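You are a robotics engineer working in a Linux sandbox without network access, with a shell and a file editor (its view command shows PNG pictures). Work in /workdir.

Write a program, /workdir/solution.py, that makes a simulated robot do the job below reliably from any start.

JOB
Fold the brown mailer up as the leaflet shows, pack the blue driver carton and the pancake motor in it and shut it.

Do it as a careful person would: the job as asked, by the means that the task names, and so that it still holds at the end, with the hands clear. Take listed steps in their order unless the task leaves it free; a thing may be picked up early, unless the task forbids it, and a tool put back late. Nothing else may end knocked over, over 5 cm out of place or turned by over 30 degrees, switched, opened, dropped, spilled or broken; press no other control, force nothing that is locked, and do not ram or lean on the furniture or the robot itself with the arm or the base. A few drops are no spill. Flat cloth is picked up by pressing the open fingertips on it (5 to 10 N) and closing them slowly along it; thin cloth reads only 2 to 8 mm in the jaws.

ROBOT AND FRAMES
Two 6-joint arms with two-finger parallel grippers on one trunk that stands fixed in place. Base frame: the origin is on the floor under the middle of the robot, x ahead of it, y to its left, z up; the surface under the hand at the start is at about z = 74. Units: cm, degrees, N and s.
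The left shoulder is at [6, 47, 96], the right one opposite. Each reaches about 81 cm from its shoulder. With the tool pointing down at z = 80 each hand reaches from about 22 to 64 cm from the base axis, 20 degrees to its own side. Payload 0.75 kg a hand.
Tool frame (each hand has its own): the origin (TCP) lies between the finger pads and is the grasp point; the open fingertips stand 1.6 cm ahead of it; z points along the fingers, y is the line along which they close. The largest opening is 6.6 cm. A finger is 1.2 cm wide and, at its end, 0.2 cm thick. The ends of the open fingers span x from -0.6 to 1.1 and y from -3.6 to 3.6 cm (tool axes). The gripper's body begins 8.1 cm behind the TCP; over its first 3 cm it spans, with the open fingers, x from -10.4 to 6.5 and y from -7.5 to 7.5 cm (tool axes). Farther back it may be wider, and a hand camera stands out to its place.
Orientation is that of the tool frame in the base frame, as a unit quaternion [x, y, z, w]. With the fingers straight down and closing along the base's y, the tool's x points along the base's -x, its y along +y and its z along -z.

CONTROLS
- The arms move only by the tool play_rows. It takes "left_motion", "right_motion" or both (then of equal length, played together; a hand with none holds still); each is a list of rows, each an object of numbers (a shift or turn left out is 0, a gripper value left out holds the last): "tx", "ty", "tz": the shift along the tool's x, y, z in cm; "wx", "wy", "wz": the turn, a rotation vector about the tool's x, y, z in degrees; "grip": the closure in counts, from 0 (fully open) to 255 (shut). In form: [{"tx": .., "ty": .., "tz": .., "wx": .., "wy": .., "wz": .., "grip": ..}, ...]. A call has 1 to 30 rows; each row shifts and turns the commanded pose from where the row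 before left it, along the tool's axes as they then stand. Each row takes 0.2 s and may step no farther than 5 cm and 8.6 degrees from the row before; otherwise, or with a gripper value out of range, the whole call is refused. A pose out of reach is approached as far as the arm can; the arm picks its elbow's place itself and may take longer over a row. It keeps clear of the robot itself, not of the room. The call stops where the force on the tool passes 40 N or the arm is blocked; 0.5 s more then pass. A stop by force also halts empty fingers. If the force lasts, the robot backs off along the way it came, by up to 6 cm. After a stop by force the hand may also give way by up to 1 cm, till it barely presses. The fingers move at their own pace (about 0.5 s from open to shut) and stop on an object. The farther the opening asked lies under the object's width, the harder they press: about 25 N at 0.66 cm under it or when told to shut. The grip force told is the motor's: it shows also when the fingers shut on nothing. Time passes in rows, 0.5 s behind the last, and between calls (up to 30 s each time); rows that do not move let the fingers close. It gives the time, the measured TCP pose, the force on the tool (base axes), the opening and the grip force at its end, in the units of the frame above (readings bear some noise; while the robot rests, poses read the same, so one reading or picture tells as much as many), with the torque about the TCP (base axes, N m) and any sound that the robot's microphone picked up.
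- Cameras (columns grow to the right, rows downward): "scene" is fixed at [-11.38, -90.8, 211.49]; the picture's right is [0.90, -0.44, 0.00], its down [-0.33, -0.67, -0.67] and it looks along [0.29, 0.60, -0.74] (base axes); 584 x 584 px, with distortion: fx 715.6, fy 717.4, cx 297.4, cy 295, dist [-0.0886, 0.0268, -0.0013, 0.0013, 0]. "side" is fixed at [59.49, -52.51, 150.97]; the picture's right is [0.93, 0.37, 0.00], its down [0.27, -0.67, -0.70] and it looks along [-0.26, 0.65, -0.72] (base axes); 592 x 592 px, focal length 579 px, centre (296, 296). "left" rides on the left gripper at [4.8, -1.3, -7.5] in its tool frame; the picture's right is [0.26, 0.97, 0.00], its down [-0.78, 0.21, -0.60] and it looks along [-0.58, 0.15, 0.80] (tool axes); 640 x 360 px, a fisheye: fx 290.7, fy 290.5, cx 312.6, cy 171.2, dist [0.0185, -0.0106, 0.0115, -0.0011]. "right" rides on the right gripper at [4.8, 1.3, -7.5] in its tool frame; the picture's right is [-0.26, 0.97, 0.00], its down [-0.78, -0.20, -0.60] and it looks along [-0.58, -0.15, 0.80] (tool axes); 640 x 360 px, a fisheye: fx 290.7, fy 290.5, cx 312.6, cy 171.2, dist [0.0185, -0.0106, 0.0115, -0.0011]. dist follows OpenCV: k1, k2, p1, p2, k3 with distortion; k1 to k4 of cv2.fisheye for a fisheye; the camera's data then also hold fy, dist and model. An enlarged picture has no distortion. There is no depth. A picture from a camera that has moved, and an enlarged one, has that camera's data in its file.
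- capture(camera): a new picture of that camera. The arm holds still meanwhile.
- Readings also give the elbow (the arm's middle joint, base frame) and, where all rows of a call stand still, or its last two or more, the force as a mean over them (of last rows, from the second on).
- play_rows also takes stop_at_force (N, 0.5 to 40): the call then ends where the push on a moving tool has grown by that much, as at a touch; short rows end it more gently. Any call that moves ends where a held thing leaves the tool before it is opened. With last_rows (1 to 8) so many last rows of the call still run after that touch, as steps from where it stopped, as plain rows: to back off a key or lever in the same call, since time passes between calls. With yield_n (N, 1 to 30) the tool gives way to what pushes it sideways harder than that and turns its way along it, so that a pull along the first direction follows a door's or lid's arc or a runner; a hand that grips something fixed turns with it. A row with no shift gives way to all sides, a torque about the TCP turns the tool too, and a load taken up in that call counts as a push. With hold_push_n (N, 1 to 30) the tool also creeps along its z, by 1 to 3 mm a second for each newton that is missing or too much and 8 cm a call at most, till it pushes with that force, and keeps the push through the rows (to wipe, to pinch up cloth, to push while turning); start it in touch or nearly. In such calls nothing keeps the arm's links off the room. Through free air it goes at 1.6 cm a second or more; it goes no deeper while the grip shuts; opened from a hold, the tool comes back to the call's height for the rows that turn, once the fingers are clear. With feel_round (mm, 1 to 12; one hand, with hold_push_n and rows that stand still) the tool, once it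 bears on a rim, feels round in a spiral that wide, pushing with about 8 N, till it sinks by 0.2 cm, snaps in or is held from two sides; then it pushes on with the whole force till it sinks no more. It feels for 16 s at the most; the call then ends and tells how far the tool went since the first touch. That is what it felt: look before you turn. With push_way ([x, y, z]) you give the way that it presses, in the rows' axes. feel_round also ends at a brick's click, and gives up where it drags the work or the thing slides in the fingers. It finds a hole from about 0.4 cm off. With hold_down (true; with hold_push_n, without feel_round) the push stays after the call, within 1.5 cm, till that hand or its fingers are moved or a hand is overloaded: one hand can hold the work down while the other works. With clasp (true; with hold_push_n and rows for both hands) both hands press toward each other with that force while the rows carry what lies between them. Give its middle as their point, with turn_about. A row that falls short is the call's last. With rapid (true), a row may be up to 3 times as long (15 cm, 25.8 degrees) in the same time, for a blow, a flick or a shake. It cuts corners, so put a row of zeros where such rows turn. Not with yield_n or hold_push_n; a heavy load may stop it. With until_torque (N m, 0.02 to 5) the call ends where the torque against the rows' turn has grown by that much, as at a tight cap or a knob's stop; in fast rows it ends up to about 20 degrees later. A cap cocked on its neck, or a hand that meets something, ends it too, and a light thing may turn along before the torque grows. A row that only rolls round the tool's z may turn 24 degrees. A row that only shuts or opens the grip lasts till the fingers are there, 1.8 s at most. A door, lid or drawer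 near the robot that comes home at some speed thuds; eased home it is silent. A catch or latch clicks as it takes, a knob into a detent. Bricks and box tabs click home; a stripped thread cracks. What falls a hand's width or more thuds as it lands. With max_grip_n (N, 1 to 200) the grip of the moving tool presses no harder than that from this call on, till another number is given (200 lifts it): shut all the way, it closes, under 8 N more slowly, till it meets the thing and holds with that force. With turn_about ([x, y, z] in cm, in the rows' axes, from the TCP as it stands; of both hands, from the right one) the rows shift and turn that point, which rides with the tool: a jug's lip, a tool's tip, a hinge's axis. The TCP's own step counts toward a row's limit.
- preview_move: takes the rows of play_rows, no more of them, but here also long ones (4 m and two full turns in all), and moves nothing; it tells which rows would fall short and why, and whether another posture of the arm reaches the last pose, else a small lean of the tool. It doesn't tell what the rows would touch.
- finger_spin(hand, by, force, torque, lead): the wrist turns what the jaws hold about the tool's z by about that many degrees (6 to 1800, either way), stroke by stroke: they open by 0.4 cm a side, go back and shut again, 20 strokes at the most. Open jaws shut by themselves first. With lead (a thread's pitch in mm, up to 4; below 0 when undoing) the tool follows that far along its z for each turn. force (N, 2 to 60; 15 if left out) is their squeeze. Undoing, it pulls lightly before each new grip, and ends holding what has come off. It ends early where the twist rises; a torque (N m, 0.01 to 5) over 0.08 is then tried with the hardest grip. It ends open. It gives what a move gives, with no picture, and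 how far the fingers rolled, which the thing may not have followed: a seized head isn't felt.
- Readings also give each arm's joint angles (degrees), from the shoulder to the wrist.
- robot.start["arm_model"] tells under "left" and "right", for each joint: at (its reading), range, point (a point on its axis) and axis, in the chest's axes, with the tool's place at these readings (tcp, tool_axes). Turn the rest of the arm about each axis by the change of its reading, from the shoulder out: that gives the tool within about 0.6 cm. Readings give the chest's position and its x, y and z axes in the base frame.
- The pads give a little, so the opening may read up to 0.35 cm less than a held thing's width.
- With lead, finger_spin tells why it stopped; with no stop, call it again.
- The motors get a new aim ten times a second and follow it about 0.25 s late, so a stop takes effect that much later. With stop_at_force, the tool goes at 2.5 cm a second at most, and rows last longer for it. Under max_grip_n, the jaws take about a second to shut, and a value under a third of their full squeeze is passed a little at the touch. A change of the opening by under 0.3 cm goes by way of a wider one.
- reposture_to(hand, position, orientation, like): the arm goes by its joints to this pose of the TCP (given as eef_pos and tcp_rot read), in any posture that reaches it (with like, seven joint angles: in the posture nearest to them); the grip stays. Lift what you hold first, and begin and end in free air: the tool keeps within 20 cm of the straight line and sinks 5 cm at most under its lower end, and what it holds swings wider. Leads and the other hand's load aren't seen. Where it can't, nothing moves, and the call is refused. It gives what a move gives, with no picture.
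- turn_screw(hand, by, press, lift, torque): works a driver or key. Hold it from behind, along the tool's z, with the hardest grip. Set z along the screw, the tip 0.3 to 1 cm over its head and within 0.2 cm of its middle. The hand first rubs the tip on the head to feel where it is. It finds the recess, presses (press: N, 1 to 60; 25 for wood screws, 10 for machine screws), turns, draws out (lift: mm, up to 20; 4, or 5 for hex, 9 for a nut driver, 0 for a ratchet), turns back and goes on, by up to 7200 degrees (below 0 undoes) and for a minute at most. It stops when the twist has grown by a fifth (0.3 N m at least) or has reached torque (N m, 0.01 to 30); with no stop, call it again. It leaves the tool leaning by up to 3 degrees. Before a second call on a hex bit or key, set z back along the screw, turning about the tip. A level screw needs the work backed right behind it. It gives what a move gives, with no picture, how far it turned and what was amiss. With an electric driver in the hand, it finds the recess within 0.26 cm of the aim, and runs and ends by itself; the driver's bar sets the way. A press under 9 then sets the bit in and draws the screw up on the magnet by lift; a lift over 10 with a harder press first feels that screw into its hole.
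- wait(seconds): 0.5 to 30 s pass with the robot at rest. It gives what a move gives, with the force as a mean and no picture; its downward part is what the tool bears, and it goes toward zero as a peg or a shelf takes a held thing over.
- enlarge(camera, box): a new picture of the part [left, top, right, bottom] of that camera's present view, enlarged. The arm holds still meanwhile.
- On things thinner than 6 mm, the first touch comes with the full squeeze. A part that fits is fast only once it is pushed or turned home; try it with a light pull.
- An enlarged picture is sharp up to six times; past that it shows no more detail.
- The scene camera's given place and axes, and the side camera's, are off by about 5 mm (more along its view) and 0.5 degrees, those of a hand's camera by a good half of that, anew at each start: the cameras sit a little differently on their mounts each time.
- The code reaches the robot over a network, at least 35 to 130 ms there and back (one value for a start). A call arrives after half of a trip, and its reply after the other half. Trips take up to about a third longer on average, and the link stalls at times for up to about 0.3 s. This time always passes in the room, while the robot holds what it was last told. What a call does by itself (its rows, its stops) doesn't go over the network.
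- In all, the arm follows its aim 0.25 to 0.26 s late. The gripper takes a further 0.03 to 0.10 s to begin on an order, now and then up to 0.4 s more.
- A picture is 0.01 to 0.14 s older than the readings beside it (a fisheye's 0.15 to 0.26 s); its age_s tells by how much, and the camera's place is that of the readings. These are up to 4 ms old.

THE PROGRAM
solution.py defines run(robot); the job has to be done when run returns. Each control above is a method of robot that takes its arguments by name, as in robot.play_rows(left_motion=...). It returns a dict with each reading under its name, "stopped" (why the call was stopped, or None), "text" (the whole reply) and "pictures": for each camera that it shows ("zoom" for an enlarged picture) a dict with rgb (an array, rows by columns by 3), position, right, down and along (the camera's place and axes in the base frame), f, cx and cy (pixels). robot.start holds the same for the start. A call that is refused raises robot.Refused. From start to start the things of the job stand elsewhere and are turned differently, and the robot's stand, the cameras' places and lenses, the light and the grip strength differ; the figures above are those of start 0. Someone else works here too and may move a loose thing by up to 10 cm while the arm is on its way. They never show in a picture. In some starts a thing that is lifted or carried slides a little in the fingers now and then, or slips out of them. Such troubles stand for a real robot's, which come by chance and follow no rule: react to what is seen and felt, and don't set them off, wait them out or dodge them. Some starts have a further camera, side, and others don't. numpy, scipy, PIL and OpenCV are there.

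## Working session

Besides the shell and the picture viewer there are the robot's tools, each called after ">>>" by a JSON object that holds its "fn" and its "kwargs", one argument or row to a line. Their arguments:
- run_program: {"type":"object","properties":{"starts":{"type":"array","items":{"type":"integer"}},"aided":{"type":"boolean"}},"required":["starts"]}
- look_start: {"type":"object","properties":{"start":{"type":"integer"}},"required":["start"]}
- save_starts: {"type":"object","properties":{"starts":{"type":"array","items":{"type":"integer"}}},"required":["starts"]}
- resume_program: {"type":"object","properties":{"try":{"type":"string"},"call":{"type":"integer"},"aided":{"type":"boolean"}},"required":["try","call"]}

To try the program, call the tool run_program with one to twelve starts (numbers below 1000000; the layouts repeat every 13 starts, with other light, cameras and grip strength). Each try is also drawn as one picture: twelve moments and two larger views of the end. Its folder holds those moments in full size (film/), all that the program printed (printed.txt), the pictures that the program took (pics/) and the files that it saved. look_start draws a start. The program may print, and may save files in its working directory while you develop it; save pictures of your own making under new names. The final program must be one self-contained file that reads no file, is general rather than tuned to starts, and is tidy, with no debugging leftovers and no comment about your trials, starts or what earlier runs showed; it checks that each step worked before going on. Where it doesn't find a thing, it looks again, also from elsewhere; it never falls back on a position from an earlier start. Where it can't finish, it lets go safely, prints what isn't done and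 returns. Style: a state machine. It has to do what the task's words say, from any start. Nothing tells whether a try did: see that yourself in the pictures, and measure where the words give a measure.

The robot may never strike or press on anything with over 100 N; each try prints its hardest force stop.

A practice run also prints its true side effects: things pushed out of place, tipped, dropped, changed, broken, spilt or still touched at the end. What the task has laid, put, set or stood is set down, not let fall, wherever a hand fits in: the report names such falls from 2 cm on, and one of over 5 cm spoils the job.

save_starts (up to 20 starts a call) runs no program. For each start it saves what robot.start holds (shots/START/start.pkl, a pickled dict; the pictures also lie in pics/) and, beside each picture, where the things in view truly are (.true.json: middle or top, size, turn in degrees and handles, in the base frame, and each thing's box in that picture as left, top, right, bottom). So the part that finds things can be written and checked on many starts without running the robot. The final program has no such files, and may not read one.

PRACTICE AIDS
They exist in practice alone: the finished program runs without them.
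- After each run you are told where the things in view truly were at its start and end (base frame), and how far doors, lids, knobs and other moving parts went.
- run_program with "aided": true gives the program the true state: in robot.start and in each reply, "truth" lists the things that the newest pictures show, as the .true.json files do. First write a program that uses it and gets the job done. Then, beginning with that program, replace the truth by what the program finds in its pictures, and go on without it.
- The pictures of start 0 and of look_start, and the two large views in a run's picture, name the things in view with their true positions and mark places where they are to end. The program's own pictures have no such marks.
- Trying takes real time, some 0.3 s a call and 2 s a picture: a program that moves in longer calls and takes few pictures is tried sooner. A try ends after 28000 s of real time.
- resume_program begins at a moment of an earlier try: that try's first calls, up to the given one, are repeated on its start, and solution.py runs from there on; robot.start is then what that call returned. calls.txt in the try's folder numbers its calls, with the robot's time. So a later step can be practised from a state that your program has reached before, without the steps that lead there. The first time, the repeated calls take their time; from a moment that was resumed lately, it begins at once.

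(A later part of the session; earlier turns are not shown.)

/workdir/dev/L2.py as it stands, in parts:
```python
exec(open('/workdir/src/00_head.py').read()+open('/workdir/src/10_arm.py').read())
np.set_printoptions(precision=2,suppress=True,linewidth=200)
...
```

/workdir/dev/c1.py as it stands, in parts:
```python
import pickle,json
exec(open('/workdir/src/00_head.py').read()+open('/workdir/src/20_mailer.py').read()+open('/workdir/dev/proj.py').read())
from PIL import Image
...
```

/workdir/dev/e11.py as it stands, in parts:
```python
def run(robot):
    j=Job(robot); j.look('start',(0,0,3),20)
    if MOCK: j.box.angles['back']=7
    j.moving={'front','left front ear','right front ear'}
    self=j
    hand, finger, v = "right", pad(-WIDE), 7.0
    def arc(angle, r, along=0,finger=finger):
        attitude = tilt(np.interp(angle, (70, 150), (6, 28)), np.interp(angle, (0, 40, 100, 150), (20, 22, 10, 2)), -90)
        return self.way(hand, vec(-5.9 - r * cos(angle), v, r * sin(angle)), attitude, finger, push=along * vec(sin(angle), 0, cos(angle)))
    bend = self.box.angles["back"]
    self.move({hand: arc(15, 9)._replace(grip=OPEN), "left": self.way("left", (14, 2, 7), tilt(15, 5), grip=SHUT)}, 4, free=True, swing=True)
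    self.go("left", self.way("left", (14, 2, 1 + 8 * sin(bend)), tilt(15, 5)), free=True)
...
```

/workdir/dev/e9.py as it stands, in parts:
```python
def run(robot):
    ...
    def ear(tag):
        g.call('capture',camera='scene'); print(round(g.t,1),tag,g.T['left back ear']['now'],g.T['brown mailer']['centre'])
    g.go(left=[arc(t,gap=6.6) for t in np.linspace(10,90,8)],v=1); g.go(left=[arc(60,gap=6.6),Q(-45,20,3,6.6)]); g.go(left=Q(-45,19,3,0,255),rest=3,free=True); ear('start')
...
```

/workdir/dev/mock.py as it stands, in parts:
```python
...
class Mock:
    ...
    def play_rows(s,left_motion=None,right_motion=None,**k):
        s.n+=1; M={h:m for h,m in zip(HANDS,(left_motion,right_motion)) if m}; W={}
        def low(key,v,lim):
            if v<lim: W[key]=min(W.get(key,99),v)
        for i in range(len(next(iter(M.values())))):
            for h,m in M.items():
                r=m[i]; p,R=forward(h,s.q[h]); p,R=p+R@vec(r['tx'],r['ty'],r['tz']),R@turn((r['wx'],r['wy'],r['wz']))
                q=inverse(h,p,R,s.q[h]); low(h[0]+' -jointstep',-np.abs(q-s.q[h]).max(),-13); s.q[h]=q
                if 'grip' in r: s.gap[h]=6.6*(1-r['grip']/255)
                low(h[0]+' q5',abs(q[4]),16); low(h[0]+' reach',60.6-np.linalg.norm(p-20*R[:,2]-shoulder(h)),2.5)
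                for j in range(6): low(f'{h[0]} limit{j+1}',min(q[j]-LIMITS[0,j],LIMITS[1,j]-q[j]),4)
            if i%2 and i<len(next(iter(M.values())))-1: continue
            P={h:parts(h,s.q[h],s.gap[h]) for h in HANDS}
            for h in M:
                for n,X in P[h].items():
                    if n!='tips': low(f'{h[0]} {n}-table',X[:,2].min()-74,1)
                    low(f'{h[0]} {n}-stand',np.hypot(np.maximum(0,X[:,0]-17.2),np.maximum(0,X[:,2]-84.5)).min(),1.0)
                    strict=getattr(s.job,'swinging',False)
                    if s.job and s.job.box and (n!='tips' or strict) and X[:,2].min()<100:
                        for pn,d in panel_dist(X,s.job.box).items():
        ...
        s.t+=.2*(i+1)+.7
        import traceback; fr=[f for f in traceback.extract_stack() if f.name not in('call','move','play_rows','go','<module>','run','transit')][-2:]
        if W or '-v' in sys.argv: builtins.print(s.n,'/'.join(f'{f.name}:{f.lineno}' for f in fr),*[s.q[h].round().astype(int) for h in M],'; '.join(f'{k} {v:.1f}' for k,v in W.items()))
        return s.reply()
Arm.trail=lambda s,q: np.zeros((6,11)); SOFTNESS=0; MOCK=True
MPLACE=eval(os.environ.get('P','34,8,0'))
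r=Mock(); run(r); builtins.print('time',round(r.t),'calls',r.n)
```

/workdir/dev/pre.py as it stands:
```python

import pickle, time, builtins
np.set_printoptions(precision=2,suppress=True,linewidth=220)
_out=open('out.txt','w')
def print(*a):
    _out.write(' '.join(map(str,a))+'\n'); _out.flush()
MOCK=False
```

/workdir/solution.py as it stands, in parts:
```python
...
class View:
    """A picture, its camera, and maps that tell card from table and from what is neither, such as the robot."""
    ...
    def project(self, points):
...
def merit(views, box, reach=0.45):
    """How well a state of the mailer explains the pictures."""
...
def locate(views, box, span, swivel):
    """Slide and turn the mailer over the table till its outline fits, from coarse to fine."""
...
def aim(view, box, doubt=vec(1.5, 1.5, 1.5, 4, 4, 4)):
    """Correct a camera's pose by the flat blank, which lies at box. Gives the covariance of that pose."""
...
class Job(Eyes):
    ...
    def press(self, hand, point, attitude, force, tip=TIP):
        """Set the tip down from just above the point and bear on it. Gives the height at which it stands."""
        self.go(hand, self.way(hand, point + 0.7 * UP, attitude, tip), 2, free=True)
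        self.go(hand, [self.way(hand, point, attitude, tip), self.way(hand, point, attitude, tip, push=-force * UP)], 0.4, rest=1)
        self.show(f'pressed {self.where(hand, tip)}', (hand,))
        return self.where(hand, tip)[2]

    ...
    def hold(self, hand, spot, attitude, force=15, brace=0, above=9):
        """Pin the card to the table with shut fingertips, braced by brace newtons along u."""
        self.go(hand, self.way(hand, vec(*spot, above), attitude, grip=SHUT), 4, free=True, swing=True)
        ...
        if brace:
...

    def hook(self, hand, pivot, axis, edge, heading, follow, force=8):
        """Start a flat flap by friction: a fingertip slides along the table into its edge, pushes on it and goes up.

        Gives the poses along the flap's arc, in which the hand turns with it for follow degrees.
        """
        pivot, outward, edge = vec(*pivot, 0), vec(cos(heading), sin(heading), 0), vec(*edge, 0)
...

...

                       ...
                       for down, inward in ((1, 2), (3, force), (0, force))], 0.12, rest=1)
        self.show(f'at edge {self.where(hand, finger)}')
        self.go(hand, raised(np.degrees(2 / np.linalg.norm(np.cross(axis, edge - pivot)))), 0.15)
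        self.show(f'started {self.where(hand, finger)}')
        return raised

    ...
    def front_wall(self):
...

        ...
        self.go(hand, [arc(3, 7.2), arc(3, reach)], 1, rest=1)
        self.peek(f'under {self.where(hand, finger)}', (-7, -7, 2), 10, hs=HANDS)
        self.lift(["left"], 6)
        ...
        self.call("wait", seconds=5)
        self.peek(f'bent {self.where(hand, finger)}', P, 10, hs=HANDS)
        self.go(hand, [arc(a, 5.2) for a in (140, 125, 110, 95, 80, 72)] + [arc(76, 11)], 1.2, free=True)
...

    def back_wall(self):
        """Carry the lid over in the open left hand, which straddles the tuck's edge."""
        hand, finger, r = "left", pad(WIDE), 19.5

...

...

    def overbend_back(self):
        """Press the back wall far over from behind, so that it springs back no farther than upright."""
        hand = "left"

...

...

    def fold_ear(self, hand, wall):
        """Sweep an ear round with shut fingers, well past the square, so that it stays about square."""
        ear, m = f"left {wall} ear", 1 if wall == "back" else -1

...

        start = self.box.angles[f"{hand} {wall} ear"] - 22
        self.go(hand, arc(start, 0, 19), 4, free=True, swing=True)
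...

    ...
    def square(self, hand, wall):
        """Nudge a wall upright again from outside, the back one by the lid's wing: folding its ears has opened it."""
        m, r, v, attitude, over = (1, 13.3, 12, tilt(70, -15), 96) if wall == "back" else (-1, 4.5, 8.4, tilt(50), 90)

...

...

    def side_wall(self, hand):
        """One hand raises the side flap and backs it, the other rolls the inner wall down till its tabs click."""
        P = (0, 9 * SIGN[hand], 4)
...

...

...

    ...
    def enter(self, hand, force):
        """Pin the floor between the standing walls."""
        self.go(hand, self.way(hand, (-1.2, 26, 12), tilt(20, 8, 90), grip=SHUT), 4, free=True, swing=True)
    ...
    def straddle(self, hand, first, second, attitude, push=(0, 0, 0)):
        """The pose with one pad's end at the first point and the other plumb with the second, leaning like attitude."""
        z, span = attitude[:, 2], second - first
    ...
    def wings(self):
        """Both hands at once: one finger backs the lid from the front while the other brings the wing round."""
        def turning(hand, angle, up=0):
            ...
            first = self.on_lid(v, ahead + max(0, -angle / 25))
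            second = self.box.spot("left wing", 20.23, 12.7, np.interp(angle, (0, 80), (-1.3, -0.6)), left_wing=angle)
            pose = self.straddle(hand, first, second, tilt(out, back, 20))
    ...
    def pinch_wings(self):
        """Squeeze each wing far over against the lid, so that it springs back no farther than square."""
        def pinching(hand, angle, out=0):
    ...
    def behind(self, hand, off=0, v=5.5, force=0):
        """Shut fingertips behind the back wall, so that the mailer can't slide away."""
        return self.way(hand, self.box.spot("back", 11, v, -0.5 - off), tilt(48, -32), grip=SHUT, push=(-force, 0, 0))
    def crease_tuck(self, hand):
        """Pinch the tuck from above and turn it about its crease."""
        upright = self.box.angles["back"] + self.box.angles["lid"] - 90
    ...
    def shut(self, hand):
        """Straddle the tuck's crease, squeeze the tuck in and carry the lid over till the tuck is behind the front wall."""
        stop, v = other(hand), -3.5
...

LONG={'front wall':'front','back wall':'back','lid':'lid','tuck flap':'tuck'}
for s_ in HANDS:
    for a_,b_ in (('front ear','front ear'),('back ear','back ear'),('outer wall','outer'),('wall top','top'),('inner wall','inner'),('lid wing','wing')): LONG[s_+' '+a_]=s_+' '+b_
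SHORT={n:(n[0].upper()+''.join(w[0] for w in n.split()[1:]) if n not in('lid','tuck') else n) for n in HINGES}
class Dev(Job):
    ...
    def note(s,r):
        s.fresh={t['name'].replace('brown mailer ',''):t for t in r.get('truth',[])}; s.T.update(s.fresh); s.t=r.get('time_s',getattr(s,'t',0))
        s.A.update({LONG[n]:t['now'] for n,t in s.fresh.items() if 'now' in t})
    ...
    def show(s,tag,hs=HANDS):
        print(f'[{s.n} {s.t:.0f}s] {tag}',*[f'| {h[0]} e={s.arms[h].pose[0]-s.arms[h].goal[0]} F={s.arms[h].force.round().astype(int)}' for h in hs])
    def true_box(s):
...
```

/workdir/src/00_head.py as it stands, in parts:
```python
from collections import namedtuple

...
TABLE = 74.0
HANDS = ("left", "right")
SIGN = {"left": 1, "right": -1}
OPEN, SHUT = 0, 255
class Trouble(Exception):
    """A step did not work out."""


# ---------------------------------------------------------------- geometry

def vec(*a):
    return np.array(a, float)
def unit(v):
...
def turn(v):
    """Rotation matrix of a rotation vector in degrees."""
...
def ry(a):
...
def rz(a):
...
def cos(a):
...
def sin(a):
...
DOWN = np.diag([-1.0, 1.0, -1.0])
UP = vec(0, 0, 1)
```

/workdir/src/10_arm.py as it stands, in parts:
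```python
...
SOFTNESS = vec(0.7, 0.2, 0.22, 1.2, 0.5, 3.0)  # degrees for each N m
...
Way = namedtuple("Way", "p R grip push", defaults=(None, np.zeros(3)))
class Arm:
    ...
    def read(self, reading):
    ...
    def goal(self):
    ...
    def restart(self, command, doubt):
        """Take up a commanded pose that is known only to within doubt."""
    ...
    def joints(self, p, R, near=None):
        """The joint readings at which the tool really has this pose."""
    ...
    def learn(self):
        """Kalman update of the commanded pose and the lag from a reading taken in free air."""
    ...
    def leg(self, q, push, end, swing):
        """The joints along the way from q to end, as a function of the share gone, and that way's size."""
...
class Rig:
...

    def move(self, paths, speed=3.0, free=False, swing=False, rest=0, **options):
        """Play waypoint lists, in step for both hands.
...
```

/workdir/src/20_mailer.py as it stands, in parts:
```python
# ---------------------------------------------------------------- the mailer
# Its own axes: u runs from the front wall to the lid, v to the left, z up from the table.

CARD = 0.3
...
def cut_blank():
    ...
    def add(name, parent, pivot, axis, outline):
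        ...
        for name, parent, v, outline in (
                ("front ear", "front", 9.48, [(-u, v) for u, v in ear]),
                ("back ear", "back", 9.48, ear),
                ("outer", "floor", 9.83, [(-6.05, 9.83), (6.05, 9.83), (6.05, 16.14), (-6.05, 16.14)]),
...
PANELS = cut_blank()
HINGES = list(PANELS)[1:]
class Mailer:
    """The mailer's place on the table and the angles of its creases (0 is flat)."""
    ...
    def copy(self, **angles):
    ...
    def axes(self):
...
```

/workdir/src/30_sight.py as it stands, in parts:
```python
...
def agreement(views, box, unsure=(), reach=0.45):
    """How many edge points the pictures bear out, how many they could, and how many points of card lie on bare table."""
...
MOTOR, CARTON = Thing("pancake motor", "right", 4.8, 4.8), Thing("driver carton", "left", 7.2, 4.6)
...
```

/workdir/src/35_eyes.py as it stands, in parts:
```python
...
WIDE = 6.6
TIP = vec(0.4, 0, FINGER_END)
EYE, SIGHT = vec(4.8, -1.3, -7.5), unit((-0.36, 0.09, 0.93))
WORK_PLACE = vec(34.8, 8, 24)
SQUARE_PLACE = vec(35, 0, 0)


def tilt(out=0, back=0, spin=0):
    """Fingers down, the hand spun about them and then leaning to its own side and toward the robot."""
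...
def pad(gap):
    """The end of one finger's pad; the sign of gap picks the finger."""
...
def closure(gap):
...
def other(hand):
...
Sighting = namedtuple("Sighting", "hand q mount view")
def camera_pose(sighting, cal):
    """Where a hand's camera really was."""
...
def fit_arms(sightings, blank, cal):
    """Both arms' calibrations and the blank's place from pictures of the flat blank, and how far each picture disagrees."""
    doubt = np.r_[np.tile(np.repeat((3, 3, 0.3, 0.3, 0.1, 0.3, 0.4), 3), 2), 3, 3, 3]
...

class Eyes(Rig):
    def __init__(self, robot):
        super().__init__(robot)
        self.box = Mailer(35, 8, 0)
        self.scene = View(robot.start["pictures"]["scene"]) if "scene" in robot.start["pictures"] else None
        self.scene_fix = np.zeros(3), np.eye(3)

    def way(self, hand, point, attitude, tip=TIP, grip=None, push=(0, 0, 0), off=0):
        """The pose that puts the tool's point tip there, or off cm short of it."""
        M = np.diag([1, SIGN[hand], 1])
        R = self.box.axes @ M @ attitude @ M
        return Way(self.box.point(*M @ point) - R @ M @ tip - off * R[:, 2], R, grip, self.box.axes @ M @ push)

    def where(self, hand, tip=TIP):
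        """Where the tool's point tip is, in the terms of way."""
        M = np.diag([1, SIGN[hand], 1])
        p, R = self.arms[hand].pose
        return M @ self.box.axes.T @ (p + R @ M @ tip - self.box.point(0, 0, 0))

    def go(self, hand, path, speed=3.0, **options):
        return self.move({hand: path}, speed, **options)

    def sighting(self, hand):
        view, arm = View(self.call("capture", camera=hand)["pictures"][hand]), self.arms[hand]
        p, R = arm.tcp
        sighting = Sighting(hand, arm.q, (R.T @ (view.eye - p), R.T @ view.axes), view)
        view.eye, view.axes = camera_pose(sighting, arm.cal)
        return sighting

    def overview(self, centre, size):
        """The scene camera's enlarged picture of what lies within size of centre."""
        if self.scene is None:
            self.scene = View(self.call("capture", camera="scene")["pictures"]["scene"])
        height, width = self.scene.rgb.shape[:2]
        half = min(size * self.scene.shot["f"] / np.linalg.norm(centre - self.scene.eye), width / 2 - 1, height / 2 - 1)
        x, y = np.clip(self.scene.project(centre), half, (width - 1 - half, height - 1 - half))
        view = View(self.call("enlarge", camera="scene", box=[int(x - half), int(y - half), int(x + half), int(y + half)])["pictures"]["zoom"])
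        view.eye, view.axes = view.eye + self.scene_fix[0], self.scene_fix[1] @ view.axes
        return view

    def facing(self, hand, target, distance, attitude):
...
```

```bash
cd /workdir && cp -r src src_old1 && python3 - <<'EOF'
s=open('src/10_arm.py').read()
a=s.index('    def move(self')
s=s[:a]+'''    def move(self, paths, speed=3.0, free=False, swing=False, rest=0, carrying=False, **options):
        """Play waypoint lists, in step for both hands.

        speed is in cm a row. free: it ends in the air, so the lag can be learnt. swing: the wrist turns by its joints.
        """
        paths = {hand: path if isinstance(path, list) else [path] for hand, path in paths.items()}
        tracks = {hand: [(self.arms[hand].q_goal, self.arms[hand].push, None)] for hand in paths}
        count = max(map(len, paths.values()))
        for i in range(count):
            ends = {hand: path[min(i, len(path) - 1)] for hand, path in paths.items()}
            legs = {hand: self.arms[hand].leg(*tracks[hand][-1][:2], end, swing) for hand, end in ends.items()}
            length = max(max(cm / speed, degrees / min(7, 2 + 3 * speed)) for _, (cm, degrees) in legs.values())
            shares = list(np.linspace(0, 1, max(1, int(np.ceil(length))) + 1)[1:])
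            if free and i == count - 1 and speed > 1 and length > 0.5:
                shares[-1:] = [1 - k / len(shares) for k in (0.35, 0.12, 0)]
            for hand, (along, _) in legs.items():
                for s in shares:
                    tracks[hand].append(along(s, tracks[hand][-1][0]) + (ends[hand].grip,))
        self.play({hand: track[1:] + track[-1:] * rest for hand, track in tracks.items()}, carrying, options)
        for hand in paths:
            if "hold_push_n" in options:
                self.arms[hand].cov[:3, :3] += np.eye(3)
        for attempt in range(3 * free):
            for hand in paths:
                self.arms[hand].learn()
            astray = [hand for hand in paths if np.linalg.norm(self.arms[hand].pose[0] - self.arms[hand].goal.p) > 0.5]
            if not astray or attempt == 2:
                break
            print("astray", astray, [self.arms[hand].pose[0] - self.arms[hand].goal.p for hand in astray])  #D
            self.play({hand: tracks[hand][-1:] * 2 for hand in astray}, carrying, options)

    def play(self, tracks, carrying, options):
        """Send the steps of a move. Card that slides in the fingers stops a call too; then the rest is sent again."""
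        done, total = 0, len(next(iter(tracks.values())))
        while done < total:
            motion = {hand + "_motion": [dict(self.arms[hand].row(q, push), **({} if grip is None else {"grip": int(grip)}))
                                         for q, push, grip in track[done:done + 30]] for hand, track in tracks.items()}
            reply = self.call("play_rows", **motion, **options)
            if reply["stopped"]:
                for arm in self.arms.values():
                    arm.restart(arm.tcp, 1.0)
                row = re.search(r"row (\\d+)", reply["stopped"])
                if carrying or not row or "left the tool" not in reply["stopped"]:
                    raise Trouble(reply["stopped"].split(";")[0])
                done += int(row[1])
            else:
                done += 30
            for hand in tracks:
                if f"{hand} hand out of reach" in reply["text"]:
                    self.arms[hand].cov[:6, :6] += np.eye(6)
'''
open('src/10_arm.py','w').write(s)
s=open('src/00_head.py').read().replace("from collections import namedtuple","import re\nfrom collections import Counter, namedtuple"); open('src/00_head.py','w').write(s)

s=open('src/35_eyes.py').read()
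a=s.index('class Eyes')
s=s[:a]+'''class Eyes(Rig):
    """The robot with what it knows of the mailer."""

    def __init__(self, robot):
        super().__init__(robot)
        self.box = Mailer(35, 8, 0)
        self.scene = None
        self.scene_fix = np.zeros(3), np.eye(3)
        self.holder = None

    def way(self, hand, point, attitude, tip=TIP, grip=None, push=(0, 0, 0), off=0):
        """The pose that puts the tool's point tip there, or off cm short of it."""
        M = np.diag([1, SIGN[hand], 1])
        R = self.box.axes @ M @ attitude @ M
        return Way(self.box.point(*M @ point) - R @ M @ tip - off * R[:, 2], R, grip, self.box.axes @ M @ push)

    def where(self, hand, tip=TIP):
        """Where the tool's point tip is, in the terms of way."""
        M = np.diag([1, SIGN[hand], 1])
        p, R = self.arms[hand].pose
        return M @ self.box.axes.T @ (p + R @ M @ tip - self.box.point(0, 0, 0))

    def go(self, hand, path, speed=3.0, **options):
        self.move({hand: path}, speed, **options)

    def travel(self, paths, **options):
        """A long move through the air."""
        self.move(paths, 4, free=True, swing=True, **options)

    def sighting(self, hand):
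        view, arm = View(self.call("capture", camera=hand)["pictures"][hand]), self.arms[hand]
        p, R = arm.tcp
        sighting = Sighting(hand, arm.q, (R.T @ (view.eye - p), R.T @ view.axes), view)
        view.eye, view.axes = camera_pose(sighting, arm.cal)
        return sighting

    def overview(self, centre, size):
        """The scene camera's enlarged picture of what lies within size of centre."""
        height, width = self.scene.rgb.shape[:2]
        half = min(size * self.scene.shot["f"] / np.linalg.norm(centre - self.scene.eye), width / 2 - 1, height / 2 - 1)
        x, y = np.clip(self.scene.project(centre), half, (width - 1 - half, height - 1 - half))
        view = View(self.call("enlarge", camera="scene", box=[int(x - half), int(y - half), int(x + half), int(y + half)])["pictures"]["zoom"])
        view.eye, view.axes = view.eye + self.scene_fix[0], self.scene_fix[1] @ view.axes
        return view

    def facing(self, hand, target, distance, attitude):
        """The pose in which the hand's camera has the target in free view."""
        return self.way(hand, target, attitude, EYE + distance * SIGHT, OPEN)

    def learn_arms(self):
        """Find the blank, and learn from pictures of it where the hands and the cameras really are."""
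        self.box, self.scene = Mailer(34, 6, 0), View(self.call("capture", camera="scene")["pictures"]["scene"])
        sightings = []
        for u, v, distance, *lean in ((0, 2, 42, 10, 10, -90), (0, 11, 26, 56, -10, -75), (0, 15, 25, 52, 5, 0), (0, 19, 25, 22, 8, 85),
                                      (10, 14, 27, 10, 26, 20), (5, 13, 27, 25, -20, -30), (8, 9, 24, 25, 15, -60), (4, 4, 36, 10, 8, -90)):
            self.travel({hand: self.facing(hand, vec(u, v, 0), distance, tilt(*lean)) for hand in HANDS}, rest=1)
            sightings += [self.sighting(hand) for hand in HANDS]
        overview = self.overview(self.box.point(6, 2, 0), 36)
        blank = locate([overview] + [s.view for s in sightings[:2] + sightings[-2:]], self.box, 18, 60)
        cal = {hand: arm.cal for hand, arm in self.arms.items()}
        for part in (sightings[:2] + sightings[-4:], sightings):
            for s in part:
                s.view.eye, s.view.axes = camera_pose(s, cal[s.hand])
            cal, blank, misses = fit_arms(part, blank, cal)
        print("cal", blank.place, misses, "\\n", cal["left"], "\\n", cal["right"])  #D
        if max(np.sum(misses[0::2] > 5), np.sum(misses[1::2] > 5)) > 2 or not self.fits([s.view for s in sightings[-2:]], blank):
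            raise Trouble("the pictures of the blank don't agree")
        for hand, arm in self.arms.items():
            arm.cal = cal[hand]
        self.box = blank
        aim(overview, blank, np.repeat((0.6, 0.7), 3))
        self.scene_fix = overview.eye - overview.told[0], overview.axes @ overview.told[1].T

    @staticmethod
    def fits(views, box):
        borne_out, possible, astray = agreement(views, box)
        return borne_out > max(40, 0.55 * possible) and astray < 0.12 * possible

    def lookout(self, hand, shift=0):
        target = vec(2, 4, 8) if self.box.angles["back"] > 50 else vec(5, 5, 0)
        return self.facing(hand, target, 38 + shift / 3, tilt(8 + shift, 12 - shift, -90))

    def look(self, loose=None):
        """Raise the free hands and see where the mailer is now. loose: the creases that may have moved, with their limits."""
        loose = loose or {}
        for shift in (0, 14):
            self.travel({hand: self.lookout(hand, shift) for hand in HANDS if hand != self.holder}, rest=1)
            views = [self.overview(self.box.point(4, 0, 6), 27 + shift)] + [self.sighting(hand).view for hand in HANDS]
            box = self.track(views, self.box, loose)  #D
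            #R box = track(views, self.box, loose)
            if not self.fits(views, box):
                print("poor fit", agreement(views, box))  #D
                box = max(box, track(views, self.box, {**self.unlocked(), **loose}, 12, 35), key=lambda state: merit(views, state))
            if self.fits(views, box):
                self.box = box
                return
        raise Trouble("the mailer isn't seen clearly")

    def unlocked(self):
        """The creases that can still move by themselves or by a knock, with their limits."""
        angles = self.box.angles
        loose = {"front": (0, 110), "back": (0, 110), "lid": (-10, 95), "tuck": (-20, 115), "left wing": (-20, 130), "right wing": (-20, 130)}
        for side in HANDS:
            if angles[side + " outer"] > 80:
                loose.update(front=(70, 95), back=(70, 95))
            else:
                loose.update({f"{side} {name}": limits for name, limits in SIDE.items()})
                loose.update({f"{side} {wall} ear": (-45, 135) for wall in WALLS})
        return loose

    def downward(self, hand, at, distance):
        """Look at a place on the table from above."""
        R, M = DOWN @ ry(6), np.diag([1, SIGN[hand], 1])
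        self.travel({hand: Way(vec(*at[:2], TABLE + 1) - R @ M @ (EYE + distance * SIGHT), R, OPEN)}, rest=1)
        return self.sighting(hand).view

    def search(self, thing):
        """Look over the table till the thing is seen."""
        side = SIGN[thing.hand]
        place = find(self.overview(vec(38, 5 + 28 * side, TABLE), 32), thing)
        for at in ((38, 5 + 31 * side), (48, 5 + 36 * side), (32, 5 + 22 * side), (46, 5 + 10 * side), (32, 5 + 42 * side)):
            if place is None:
                place = find(self.downward(thing.hand, at, 44), thing)
        if place is None:
            place = find(self.overview(vec(38, 5, TABLE), 60), thing)
        if place is None:
            raise Trouble(f"the {thing.name} isn't to be seen")
        return place
'''
s=s.replace("SQUARE_PLACE = vec(35, 0, 0)\n","SQUARE_PLACE = vec(35, 0, 0)\nWALLS = (\"front\", \"back\")\nSIDE = {\"outer\": (0, 100), \"top\": (0, 100), \"inner\": (0, 135)}\n")
open('src/35_eyes.py','w').write(s)
EOF
cat > src/40_job.py <<'EOF'


# ---------------------------------------------------------------- the handwork

INSIDE = tilt(20, 8, 90)
CARRY = tilt(0, 8, 180)


class Hands(Eyes):
    """Each method makes one fold or move and leaves the hands free of it; the state machine looks and judges."""

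    def press(self, hand, point, attitude, force, tip=TIP):
        """Set the tip down from just above the point and bear on it. Gives the height at which it stands."""
        self.go(hand, self.way(hand, point + 0.7 * UP, attitude, tip), 2, free=True)
        self.go(hand, [self.way(hand, point, attitude, tip), self.way(hand, point, attitude, tip, push=-force * UP)], 0.4, rest=1)
        self.show(f'pressed {self.where(hand, tip)}', (hand,))  #D
        return self.where(hand, tip)[2]

    def lift(self, hands, by):
        goals = {hand: self.arms[hand].goal for hand in hands}
        self.move({hand: [Way(goal.p + 0.3 * UP, goal.R), Way(goal.p + by * UP, goal.R)] for hand, goal in goals.items()}, 1.5, free=True)
        self.holder = None if self.holder in hands else self.holder

    def hold(self, hand, spot, attitude, brace=0, above=9):
        """Pin the card to the table with shut fingertips, braced by brace newtons along u."""
        self.travel({hand: self.way(hand, vec(*spot, above), attitude, grip=SHUT)})
        self.press(hand, vec(*spot, CARD), attitude, 15)
        if brace:
            self.go(hand, self.way(hand, (*spot, CARD), attitude, push=(brace, 0, -15)))
        self.holder = hand

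    def enter(self, hand):
        """Pin the floor between the standing walls."""
        self.travel({hand: self.way(hand, (-1.2, 24, 13), INSIDE, grip=SHUT)})
        self.hold(hand, (-1.2, 3.3), INSIDE, above=11)

    def leave(self):
        hand, self.holder = self.holder, None
        u, v, _ = self.where(hand)
        self.go(hand, [self.way(hand, point, INSIDE) for point in ((u, v, 0.8), (u, v, 10), (-1.2, 24, 13))], free=True)

    def back_off(self):
        """Draw both hands out along their fingers and raise them over the lid."""
        paths = {}
        for hand, arm in self.arms.items():
            p, R = arm.pose
            out = p - 9 * R[:, 2] * (p[2] < TABLE + 26)
            paths[hand] = [Way(p - 0.5 * R[:, 2], R), Way(out, R), Way(vec(*out[:2], max(out[2], TABLE + 27)), R)]
        self.holder = None
        self.move(paths, 1.5, free=True, max_grip_n=200)

    def drag(self, place):
        """Slide the blank by fingertips pressed on both side flaps."""
        def both(up=0, grip=None):
            return {hand: self.way(hand, (1.5, 19.5, CARD + up), tilt(12, -3), grip=grip) for hand in HANDS}

        self.travel(both(10, SHUT))
        self.move(both(0.7), 2, free=True)
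        self.move(both(), 0.4, rest=4, hold_push_n=6)
        start, steps = self.box.place, []
        for share in (0.25, 0.5, 0.75, 1):
            self.box.place = start + share * (place - start)
            steps.append(both())
        self.move({hand: [step[hand] for step in steps] for hand in HANDS}, 0.35, rest=2, hold_push_n=6)
        self.lift(HANDS, 6)

    def hook(self, hand, pivot, axis, edge, heading, follow):
        """Start a flat flap by friction: a fingertip slides along the table into its edge, pushes on it and goes up.

        Gives the poses along the flap's arc, in which the hand turns with it for follow degrees.
        """
        pivot, outward, edge = vec(*pivot, 0), vec(cos(heading), sin(heading), 0), vec(*edge, 0)
        attitude, finger = turn(8 * np.cross(UP, outward)) @ tilt(spin=heading - 78), pad(WIDE) - (0.5, 0, 0)
        start = edge + 0.8 * outward

        def raised(angle, out=0, push=8):
            Q = turn(axis * angle)
            return self.way(hand, pivot + Q @ (edge + out * outward - pivot), turn(axis * min(angle, follow)) @ attitude, finger,
                            push=Q @ (min(1, angle / 15) * UP / 5 - outward) * push)

        self.travel({hand: self.way(hand, start + 5 * UP, attitude, finger, OPEN)})
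        edge[2] = self.press(hand, start, attitude, 2, finger)
        self.go(hand, [self.way(hand, edge, attitude, finger, push=-down * UP - inward * outward)
                       for down, inward in ((1, 2), (3, 8), (0, 8))], 0.12, rest=1)
        self.show(f'at edge {self.where(hand, finger)}', (hand,))  #D
        self.go(hand, raised(np.degrees(2 / np.linalg.norm(np.cross(axis, edge - pivot)))), 0.15)
        self.show(f'started {self.where(hand, finger)}', (hand,))  #D
        return raised

    def crease_back(self):
        """Bend the back wall a little, by the lid's wing, so that the lid stays off the table."""
        self.hold("right", (0, -0.5), tilt(25, 14), brace=3)
        top = 42
        raised = self.hook("left", (5.9, 0), PANELS["back"].axis, (22.65, 9.9), 19.5, top)
        self.go("left", [raised(a) for a in np.linspace(11, top, 7)], 0.8, rest=10)
        self.show('top', ("left",))  #D
        self.go("left", [raised(0.8 * top, 0, 4), raised(0.55 * top, 0, 2), raised(0.45 * top, 1, 0), raised(top, 2, 0)], 1.5, free=True)
        self.lift(["right"], 8)
        self.box.angles["back"] = 15

    def raise_front(self):
        """Pressing the raised lid down rocks the blank's front off the table; a finger goes under and brings the wall round."""
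        hand, finger = "right", pad(-WIDE)

        def arc(angle, r, along=0):
            attitude = tilt(np.interp(angle, (70, 150), (6, 28)), np.interp(angle, (0, 40, 100, 150), (20, 22, 10, 2)), -90)
            return self.way(hand, vec(-5.9 - r * cos(angle), 7, r * sin(angle)), attitude, finger, OPEN, along * vec(sin(angle), 0, cos(angle)))

        bend, front = self.box.angles["back"], self.box.angles["front"]
        spot, attitude = vec(3, -3, CARD), tilt(40, -14)
        if front < 20:
            self.travel({hand: arc(15, 9), "left": self.way("left", (14, 2, 3 + 9 * sin(bend)), tilt(15, 5), grip=SHUT)})
            self.go("left", self.way("left", (14, 2, 1 + 8 * sin(bend)), tilt(15, 5)), free=True)
            self.go("left", [self.way("left", (14, 2, CARD), tilt(15, 5), push=-f * UP) for f in (0, 6)], 0.6)
            reach = 6.2 - 8.4 * sin(min(bend, 13) - 2.3)
            self.go(hand, [arc(3, 7.2), arc(3, reach)], 1, rest=1)
            self.show(f'under {self.where(hand, finger)}')  #D
            self.lift(["left"], 6)
            self.go("left", self.way("left", spot + 5 * UP, attitude))
            start = [arc(8, min(reach, 5.3), 3), arc(22, 5.1, 4), arc(40, 5.1, 4)]
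        else:
            self.travel({hand: arc(front - 15, 10), "left": self.way("left", spot + 9 * UP, attitude, grip=SHUT)})
            start = [arc(front - 15, 5.2), arc(front, 5.2, 3)]
        self.go("left", self.way("left", spot + 1.5 * UP, attitude), free=True)
        self.go("left", [self.way("left", spot, attitude, push=-8 * UP), self.way("left", spot, attitude, push=(-2, 0, -15))], 0.4)
        self.go(hand, start, 0.5)
        self.go(hand, [arc(a, 5.2, np.interp(a, (130, 150), (4.5, 10))) for a in np.linspace(max(55, front + 10), 153, 10)], 1)
        self.call("wait", seconds=5)
        self.show(f'bent {self.where(hand, finger)}')  #D
        self.go(hand, [arc(a, 5.2) for a in (140, 125, 110, 95, 80, 72)] + [arc(76, 11)], 1.2, free=True)
        self.lift(["left"], 8)
        self.box.angles.update({"front": 83, "left front ear": -25, "right front ear": -25})

    def pin_flap(self):
        self.hold("right", (0, 15), tilt(45))

    def raise_back(self):
        """Carry the lid over in the open left hand, which straddles the tuck's edge."""
        hand, finger, r = "left", pad(WIDE), 19.5

        def arc(angle, v=6.5, along=0):
            lean = [np.interp(angle, (0, 100, 150), ends) for ends in ((60, 60, 46), (0, 0, -28), (0, -80, -90))]
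            return self.way(hand, vec(5.9 + r * cos(angle), v, r * sin(angle)), tilt(*lean), finger, OPEN, along * vec(-sin(angle), 0, cos(angle)))

        bend = self.box.angles["back"]
        low = np.clip(bend - 8, 1, 60)
        self.travel({hand: arc(low + 15, 15)})
        if bend < 25:
            self.hold("right", (-1, 0), tilt(30, 8))
        self.go(hand, [arc(low, 11), arc(low)], 1.5, free=True)
        if bend < 25:
            self.go(hand, [arc(a, along=1.3) for a in np.linspace(low + 10, 66, 6)], 2, rest=10)
            self.go(hand, [arc(a) for a in (55, 45, 35, 27)], 2, free=True)
            self.lift(["right"], 2)
            self.go("right", self.way("right", (0, 15, 2), tilt(45)), free=True)
            self.press("right", vec(0, 15, CARD), tilt(45), 15)
            self.holder = "right"
        else:
            self.pin_flap()
        self.go(hand, [arc(a, along=min(1.3, (a - 30) / 30)) for a in np.linspace(max(35, low + 8), 100, 7)], 2)
        self.go(hand, [arc(a, along=1.4) for a in np.linspace(110, 146, 5)], 2)
        self.call("wait", seconds=5)
        self.show('over')  #D
        self.go(hand, [arc(a) for a in np.linspace(135, 72, 7)] + [arc(72, 19)], 3, free=True)
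        self.box.angles.update(back=76, lid=4)

    def overbend_back(self):
        """Press the back wall far over from behind, so that it springs back no farther than upright."""
        hand = "left"

        def arc(angle, force=0, r=5.4, v=2):
            lean = [np.interp(angle, (75, 100, 150), ends) for ends in ((25, 25, 10), (-56, -42, -20))]
            point = self.box.spot("back", 5.9 + r, v, -CARD / 2, back=angle)
            slope = np.interp(angle, (80, 135), (35, 80))
            return self.way(hand, point, tilt(*lean, -30), grip=SHUT, push=-force * vec(cos(slope), 0, sin(slope)))

        bend = self.box.angles["back"]
        if not self.holder:
            self.pin_flap()
        self.travel({hand: [self.way(hand, (6, 24, 20), tilt(25, -20, -40), grip=SHUT), arc(bend - 18, 0, 15, 20)]})
        self.go(hand, [arc(bend - 18, 0, 15), arc(bend - 16)], 3, free=True)
        self.go(hand, [arc(a, f) for a, f in ((85, 1), (100, 3), (115, 4), (130, 6))], 0.6)
        self.go(hand, [arc(a, f) for a, f in ((140, 10), (152, 14))], 0.4)
        self.call("wait", seconds=5)
        self.show(f'over {self.where(hand)}')  #D
        self.go(hand, [arc(a, f) for a, f in ((140, 3), (125, 1), (110, 0), (95, 0), (72, 0))], 0.8)
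        self.go(hand, [arc(65, 0, 15), arc(65, 0, 15, 20)], 3, free=True)
        self.travel({hand: self.way(hand, (6, 24, 20), tilt(25, -20, -40))})
        self.lift(["right"], 6)
        self.box.angles.update({"back": 84, "left back ear": -12, "right back ear": -12})

    def fold_ear(self, hand, wall):
        """Sweep an ear round with shut fingers, well past the square, so that it stays about square."""
        ear, m = f"left {wall} ear", 1 if wall == "back" else -1

        def arc(angle, along=0, reach=13.8, aside=0):
            point, ahead = (self.box.spot(ear, m * 9.6, reach, z, **{ear: angle}) for z in (-CARD, 1 - CARD))
            attitude = tilt(63, np.interp(angle, (0, 150), (-5, 15)), -72) if m > 0 else tilt(63, -12, -85)
            return self.way(hand, point + aside * vec(0, 1, 0.25), attitude, grip=SHUT, push=along * (ahead - point))

        start = self.box.angles[f"{hand} {wall} ear"] - 22
        self.travel({hand: arc(start, aside=8)})
        self.go(hand, arc(start), 2, free=True)
        self.go(hand, [arc(a, 1.7) for a in np.linspace(start + 25, 152, 9)], 1)
        self.call("wait", seconds=4)
        self.show('bent')  #D
        self.go(hand, [arc(130), arc(105), arc(80), arc(72, aside=1), arc(72, aside=10)], 2, free=True)
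        self.box.angles[f"{hand} {wall} ear"] = 86

    def crease_side(self, hand):
        """Bend the inner wall up a little, so that a finger can get under the side flap."""
        raised = self.hook(hand, (0, 16.48), vec(1, 0, 0), (0.4, 23.0), 90, 0)
        self.go(hand, [raised(a, 0, 12) for a in (24, 34, 44, 54)], 0.2, rest=8)
        self.go(hand, [raised(42, 0, 10), raised(30, 0, 5), raised(28, 1, 0), raised(35, 6, 0)], 0.6, free=True)
        self.box.angles[hand + " inner"] = 24

    def square(self, hand, wall):
        """Nudge a wall upright again from outside, the back one by the lid's wing: folding its ears has opened it."""
        m, r, v, attitude, over = (1, 13.3, 12, tilt(70, -15), 96) if wall == "back" else (-1, 4.5, 8.4, tilt(50), 90)

        def arc(angle, v=v):
            return self.way(hand, (m * (6.5 + r * cos(angle)), v, r * sin(angle)), attitude, grip=SHUT)

        start, station = min(65, self.box.angles[wall] - 18), self.way(hand, (m * 9, 21, 9), attitude, grip=SHUT)
        self.travel({hand: station})
        self.go(hand, [arc(start, v + 5), arc(start)], 3, free=True)
        self.go(hand, [arc(start + 15), arc(over)], r / 8, rest=2)
        self.go(hand, [arc(80), arc(65)], r / 10)
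        self.go(hand, [arc(60, v + 5), station], 3, free=True)
        self.box.angles[wall] = 87

    def claw(self, hand, v, z, out=62, gap=3.2, down=0, inward=0):
        """The hand that works on a side wall from outside; v and z place its outer finger."""
        return self.way(hand, (0.6, v, z), tilt(out, 6), pad(-gap), closure(gap), vec(0, -inward, -down))

    def roll_side(self, hand):
        """One hand raises the side flap and backs it, the other rolls the inner wall down till its tabs click."""
        roller = other(hand)

        def outside(*pose, **push):
            return self.claw(hand, *pose, **push)

        def inside(v, z, outward=0, down=0):
            return self.way(roller, (-0.9, -v, z), tilt(29, 9, 90), TIP + (0.5, 0, 0), push=(0, -outward, -down))

        self.travel({hand: outside(26, 10, 50, 0)})
        self.go(hand, [outside(24, 1.6, 50, 0), outside(21.5, 1.2, 50, 0)], 2, free=True)
        self.go(hand, [outside(18.7, 1.4, 50, 0), outside(17.4, 3.6, 55, 0), outside(15.9, 5.9, 58, 0), outside(13.3, 7.9), outside(10, 9),
                       outside(7.6, 8.6), outside(8.2, 7.3, down=5)], 0.8)
        self.peek('up')  #D
        self.holder = None
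        self.go(roller, [self.way(roller, (-1.2, 3.3, z), INSIDE) for z in (0.6, 4)] + [inside(0, 10), inside(6.2, 9.8)], 2, free=True)
        self.move({hand: [outside(8.2, 7.3, down=5), outside(8.2, 7, down=8), outside(8.3, 6.9, down=8, inward=2),
                          outside(8.3, 6.9, down=8, inward=5), outside(8.3, 6.9, down=5, inward=8)],
                   roller: [inside(6.2, 6.5, 0, 3), inside(6.3, 4.8, 1, 3), inside(7.2, 3.1, 2, 3), inside(8.3, 2.1, 5, 3), inside(9, 1.5, 8, 3)]},
                  0.4, rest=3)
        self.move({hand: outside(8.3, 6.9, down=3, inward=5), roller: inside(9, 0.75, 6, 15)}, 0.3, rest=3)
        self.peek('rolled')  #D
        self.go(hand, [outside(8.6, 7.8), outside(11, 9), outside(11, 9, gap=0)], 1.5)
        self.seat_side(hand)
        self.go(roller, [inside(8.4, 1), inside(6.5, 2), inside(3, 11), self.way(roller, (-1.2, 24, 13), INSIDE)], 2, free=True)
        self.box.angles.update({hand + " outer": 90, hand + " top": 93, hand + " inner": 86, hand + " front ear": 90, hand + " back ear": 90})

    def seat_side(self, hand):
        """Press on the wall's top, which drives the tabs into the floor."""
        self.go(hand, self.claw(hand, 8.6, 8, 58, 0), 1.5, free=True)
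        self.go(hand, [self.claw(hand, 8.6, 6.8, 58, 0, down) for down in (10, 26)], 0.4, rest=10)
        self.show('seated')  #D
        self.go(hand, [self.claw(hand, v, z, 58, 0) for v, z in ((8.6, 7.2), (10, 9), (22, 11))], 2, free=True)

    def pick(self, thing, place):
        """Take a close look at the thing, grip it across its width and raise it a little."""
        hand = thing.hand
        for _ in range(4):
            seen = find(self.downward(hand, place, 25), thing)
            print("hover", thing.name, place, seen)  #D
            if seen is not None and np.linalg.norm(seen[:2] - place[:2]) < 3.5:
                break
            place = self.search(thing) if seen is None else seen
        else:
            raise Trouble(f"the {thing.name} isn't seen from close by")
        R = rz(seen[2] + 180) @ CARRY

        def over(z, grip=None):
            return Way(vec(*seen[:2], TABLE + z) - R @ TIP, R, grip)

        self.travel({hand: over(4, OPEN)})
        self.go(hand, over(0.4), 1.2, rest=1)
        if self.arms[hand].pose[0][2] > over(1.1).p[2]:
            raise Trouble(f"a finger came down on the {thing.name}")
        self.go(hand, over(0.4, SHUT), rest=4, max_grip_n=20)
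        self.check_grip(thing, False)
        self.go(hand, over(2.4), 1, free=True, carrying=True)
        self.check_grip(thing)

    def check_grip(self, thing, lifted=True):
        arm = self.arms[thing.hand]
        print("gap", arm.gap)  #D
        if not -0.6 < arm.gap - thing.width < 0.3:
            if arm.gap > 1 and lifted:
                self.go(thing.hand, Way(vec(*arm.goal.p[:2], TABLE + 2.1), arm.goal.R), 1)
            self.go(thing.hand, arm.goal._replace(grip=OPEN), rest=2)
            raise Trouble(f"the {thing.name} isn't held well")

    def put_aside(self, thing, at):
        hand, R = thing.hand, rz(180) @ CARRY
        self.go(hand, [Way(vec(*at, TABLE + z) - R @ TIP, R) for z in (2.4, 0.4)], 2, carrying=True)
        self.go(hand, self.arms[hand].goal._replace(grip=OPEN), rest=2)
        self.go(hand, Way(self.arms[hand].goal.p + 10 * UP, R), free=True, max_grip_n=200)

    def put_in(self, thing):
        """Set the thing down in this hand's half of the mailer."""
        hand = thing.hand

        def at(v, z, grip=None):
            return self.way(hand, (-0.4, v, z), CARRY, grip=grip)

        self.travel({hand: at(24, 3)}, carrying=True)
        self.check_grip(thing)
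        self.go(hand, [at(17, 9), at(3.2, 9)], 3, free=True, carrying=True)
        self.go(hand, at(3.2, CARD + 0.45), 1.5, carrying=True)
        self.show(f'down {self.arms[hand].gap}', (hand,))  #D
        self.go(hand, at(3.2, CARD + 0.45, closure(thing.width + 0.8)), rest=3)
        self.go(hand, [at(3.2, 3), at(3.2, 9.5), at(24, 12)], 3, free=True, max_grip_n=200)

    def on_lid(self, v, ahead, r=8.0):
        """The point r up the lid and ahead of its middle plane."""
        return self.box.spot("lid", 12.23 + r, v, ahead)

    def straddle(self, hand, first, second, attitude):
        """The pose with one pad's end at the first point and the other plumb with the second, leaning like attitude."""
        z, span = attitude[:, 2], second - first
        span[2] = -span[:2] @ z[:2] / z[2]
        y = unit(span) * np.sign(span @ attitude[:, 1])
        gap = min(WIDE, np.linalg.norm(span))
        return self.way(hand, first + unit(span) * gap / 2, np.column_stack([np.cross(y, z), y, z]), grip=closure(gap))

    def turn_wings(self):
        """Both hands at once: one finger backs the lid from the front while the other brings the wing round."""
        def turning(hand, angle, up=0):
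            v, ahead, back = (np.interp(angle, (0, 60, 108), ends) for ends in ((7.0, 6.4, 5.2), (0.7, 0.8, 0.7), (25, 33, 33)))
            second = self.box.spot("left wing", 20.23, 12.7, np.interp(angle, (0, 80), (-1.3, -0.6)), left_wing=angle)
            pose = self.straddle(hand, self.on_lid(v, ahead + max(0, -angle / 25)), second, tilt(10, back, 20))
            return pose._replace(p=pose.p + up * UP)

        def both(*steps):
            return {hand: [turning(hand, *step) for step in steps] for hand in HANDS}

        self.travel({hand: self.way(hand, (-1, 22, 26), tilt(0, 20, -15), grip=OPEN) for hand in HANDS})
        self.move(both((-18, 11), (-18,)), 2, free=True)
        self.move(both((0,), (20,), (40,), (60,), (80,), (95,), (108,)), 0.6)
        self.call("wait", seconds=3)
        self.peek('turned')  #D
        self.move(both((90,), (70,), (50,), (35,), (35, 11)), 1.5, free=True)
        self.box.angles.update({hand + " wing": 56 for hand in HANDS})

    def pinch_wings(self):
        """Squeeze each wing far over against the lid, so that it springs back no farther than square."""
        def pinching(hand, angle, out=0):
            second = self.box.spot("left wing", 19.5, 12.7, np.interp(angle, (90, 150), (-0.6, -0.15)), left_wing=angle) + out * vec(0, 1, 0.6)
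            first = vec(self.on_lid(0, np.interp(angle, (90, 120), (-0.8, -0.15)), 7.3)[0], *second[1:])
            return self.straddle(hand, first, second, tilt(45, 0, 90))

        def both(*steps):
            return {hand: [pinching(hand, *step) for step in steps] for hand in HANDS}

        start = min(58, *(self.box.angles[hand + " wing"] - 12 for hand in HANDS))
        self.travel(both((start, 12)))
        self.move(both((start,)), 2, free=True)
        self.move(both((70,), (90,), (110,), (130,), (145,), (160,)), 0.6)
        self.call("wait", seconds=5)
        self.peek('pinched')  #D
        self.move(both((140,), (120,), (100,), (85,), (80, 14)), 1.5, free=True)
        self.box.angles.update({hand + " wing": 92 for hand in HANDS})

    def behind(self, hand, off=0, v=5.5, force=0):
        """Shut fingertips behind the back wall, so that the mailer can't slide away."""
        return self.way(hand, self.box.spot("back", 11, v, -0.5 - off), tilt(48, -32), grip=SHUT, push=(-force, 0, 0))

    def lid_hands(self):
        """The hand that works on the lid, and the one that backs the mailer."""
        hand = HANDS[int(self.box.place[1] < 0)]
        return hand, other(hand)

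    def crease_tuck(self):
        """Pinch the tuck from above and turn it about its crease."""
        hand, stop = self.lid_hands()
        upright, start = self.box.angles["back"] + self.box.angles["lid"] - 90, self.box.angles["tuck"]

        def turned(angle, gap=0, push=0, off=0):
            point = self.box.spot("tuck", 23.65 + 1.2, -3.5, tuck=angle)
            return self.way(hand, point, ry(-angle - upright) @ tilt(22, 0, -90), grip=closure(gap), push=(push, 0, -push / 2), off=off)

        self.travel({stop: self.behind(stop, 2, 22)})
        self.travel({hand: turned(start, 4, off=8)})
        self.move({hand: turned(start, 4), stop: [self.behind(stop, 1.5), self.behind(stop)]}, 2, free=True)
        self.go(hand, turned(start), rest=3)
        self.move({hand: [turned(a, push=3) for a in np.linspace(start + 15, 98, 6)], stop: self.behind(stop, force=2)}, 1)
        self.call("wait", seconds=4)
        self.peek('turned')  #D
        self.move({hand: [turned(75, push=2), turned(52)], stop: self.behind(stop)}, 1.5)
        self.go(hand, [turned(52, 3), turned(50, 3, off=1), turned(50, 3, off=8)], 1.5, free=True)
        self.go(stop, [self.behind(stop, 2), self.behind(stop, 2, 22)], free=True)
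        self.box.angles["tuck"] = 51

    def tuck_in(self):
        """Straddle the tuck's crease, squeeze the tuck in and carry the lid over till the tuck is behind the front wall."""
        (hand, stop), v = self.lid_hands(), -3.5

        def corner(lid, tuck, down=0, inward=0, up=0):
            attitude = tilt(np.interp(lid, (10, 50), (26, 18)), np.interp(lid, (5, 60), (0, 25)), -90)
            front = self.box.spot("tuck", 23.65 + np.interp(tuck, (70, 105), (4.3, 3.6)), v, -0.25, lid=lid, tuck=tuck)
            crease, below = (self.box.spot("lid", 23.65, v, z, lid=lid) for z in (-0.15, 0.85))
            across, below = attitude[:, 1], below - crease
            gap = (crease - front) @ below / (across @ below) + np.interp(tuck, (80, 100, 113), (0.8, 0, -0.4))
            return self.way(hand, front + across * gap / 2 + up * UP, attitude, grip=closure(min(WIDE, gap)), push=(inward, 0, -down))

        def on_top(lid, down):
            point = self.box.spot("lid", 19.7, v, -0.15, lid=lid)
            return self.way(hand, point, tilt(18, np.interp(lid, (66, 90), (25, 12)), -90), pad(WIDE), OPEN, -down * UP)

        lid, tuck = self.box.angles["lid"], self.box.angles["tuck"]
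        self.travel({stop: self.behind(stop, 2, 22)})
        self.travel({hand: corner(lid, tuck, up=5)})
        self.move({hand: corner(lid, tuck, up=1), stop: [self.behind(stop, 1.5), self.behind(stop)]}, 2, free=True)
        self.move({hand: [corner(max(lid + ahead, least), *step) for ahead, least, *step in
                          ((4, 0, 70, 3, 1), (8, 0, 88, 4, 1), (8, 28, 98, 3, 1), (8, 40, 104, 3, 2))], stop: self.behind(stop, 0, 4.5, 1.5)}, 0.5)
        self.peek('40')  #D
        self.box.angles["back"] = 90
        self.move({hand: [corner(*step) for step in ((48, 110, 3, 2), (54, 113, 2, 3), (62, 113, 3, 2), (70, 113, 4, 2))],
                   stop: self.behind(stop, 0, 4.5, 2.3)}, 0.5, rest=1)
        self.peek('70')  #D
        self.move({hand: [on_top(71, 4), on_top(74, 4)], stop: self.behind(stop, 1.5)}, 0.2)
        self.go(hand, on_top(81, 6), 0.4, rest=2)
        self.show('80')  #D
        self.go(stop, self.behind(stop, 2, 22), free=True)
        self.lift([hand], 10)
        self.box.angles.update(lid=80, tuck=95)

    def press_lid(self):
        hand = self.lid_hands()[0]

        def on_top(lid, force=0, up=0):
            return self.way(hand, self.box.spot("lid", 21.8, 0, -0.15, lid=lid) + up * UP, tilt(18, 10, -90), grip=SHUT, push=-force * UP)

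        lid = self.box.angles["lid"]
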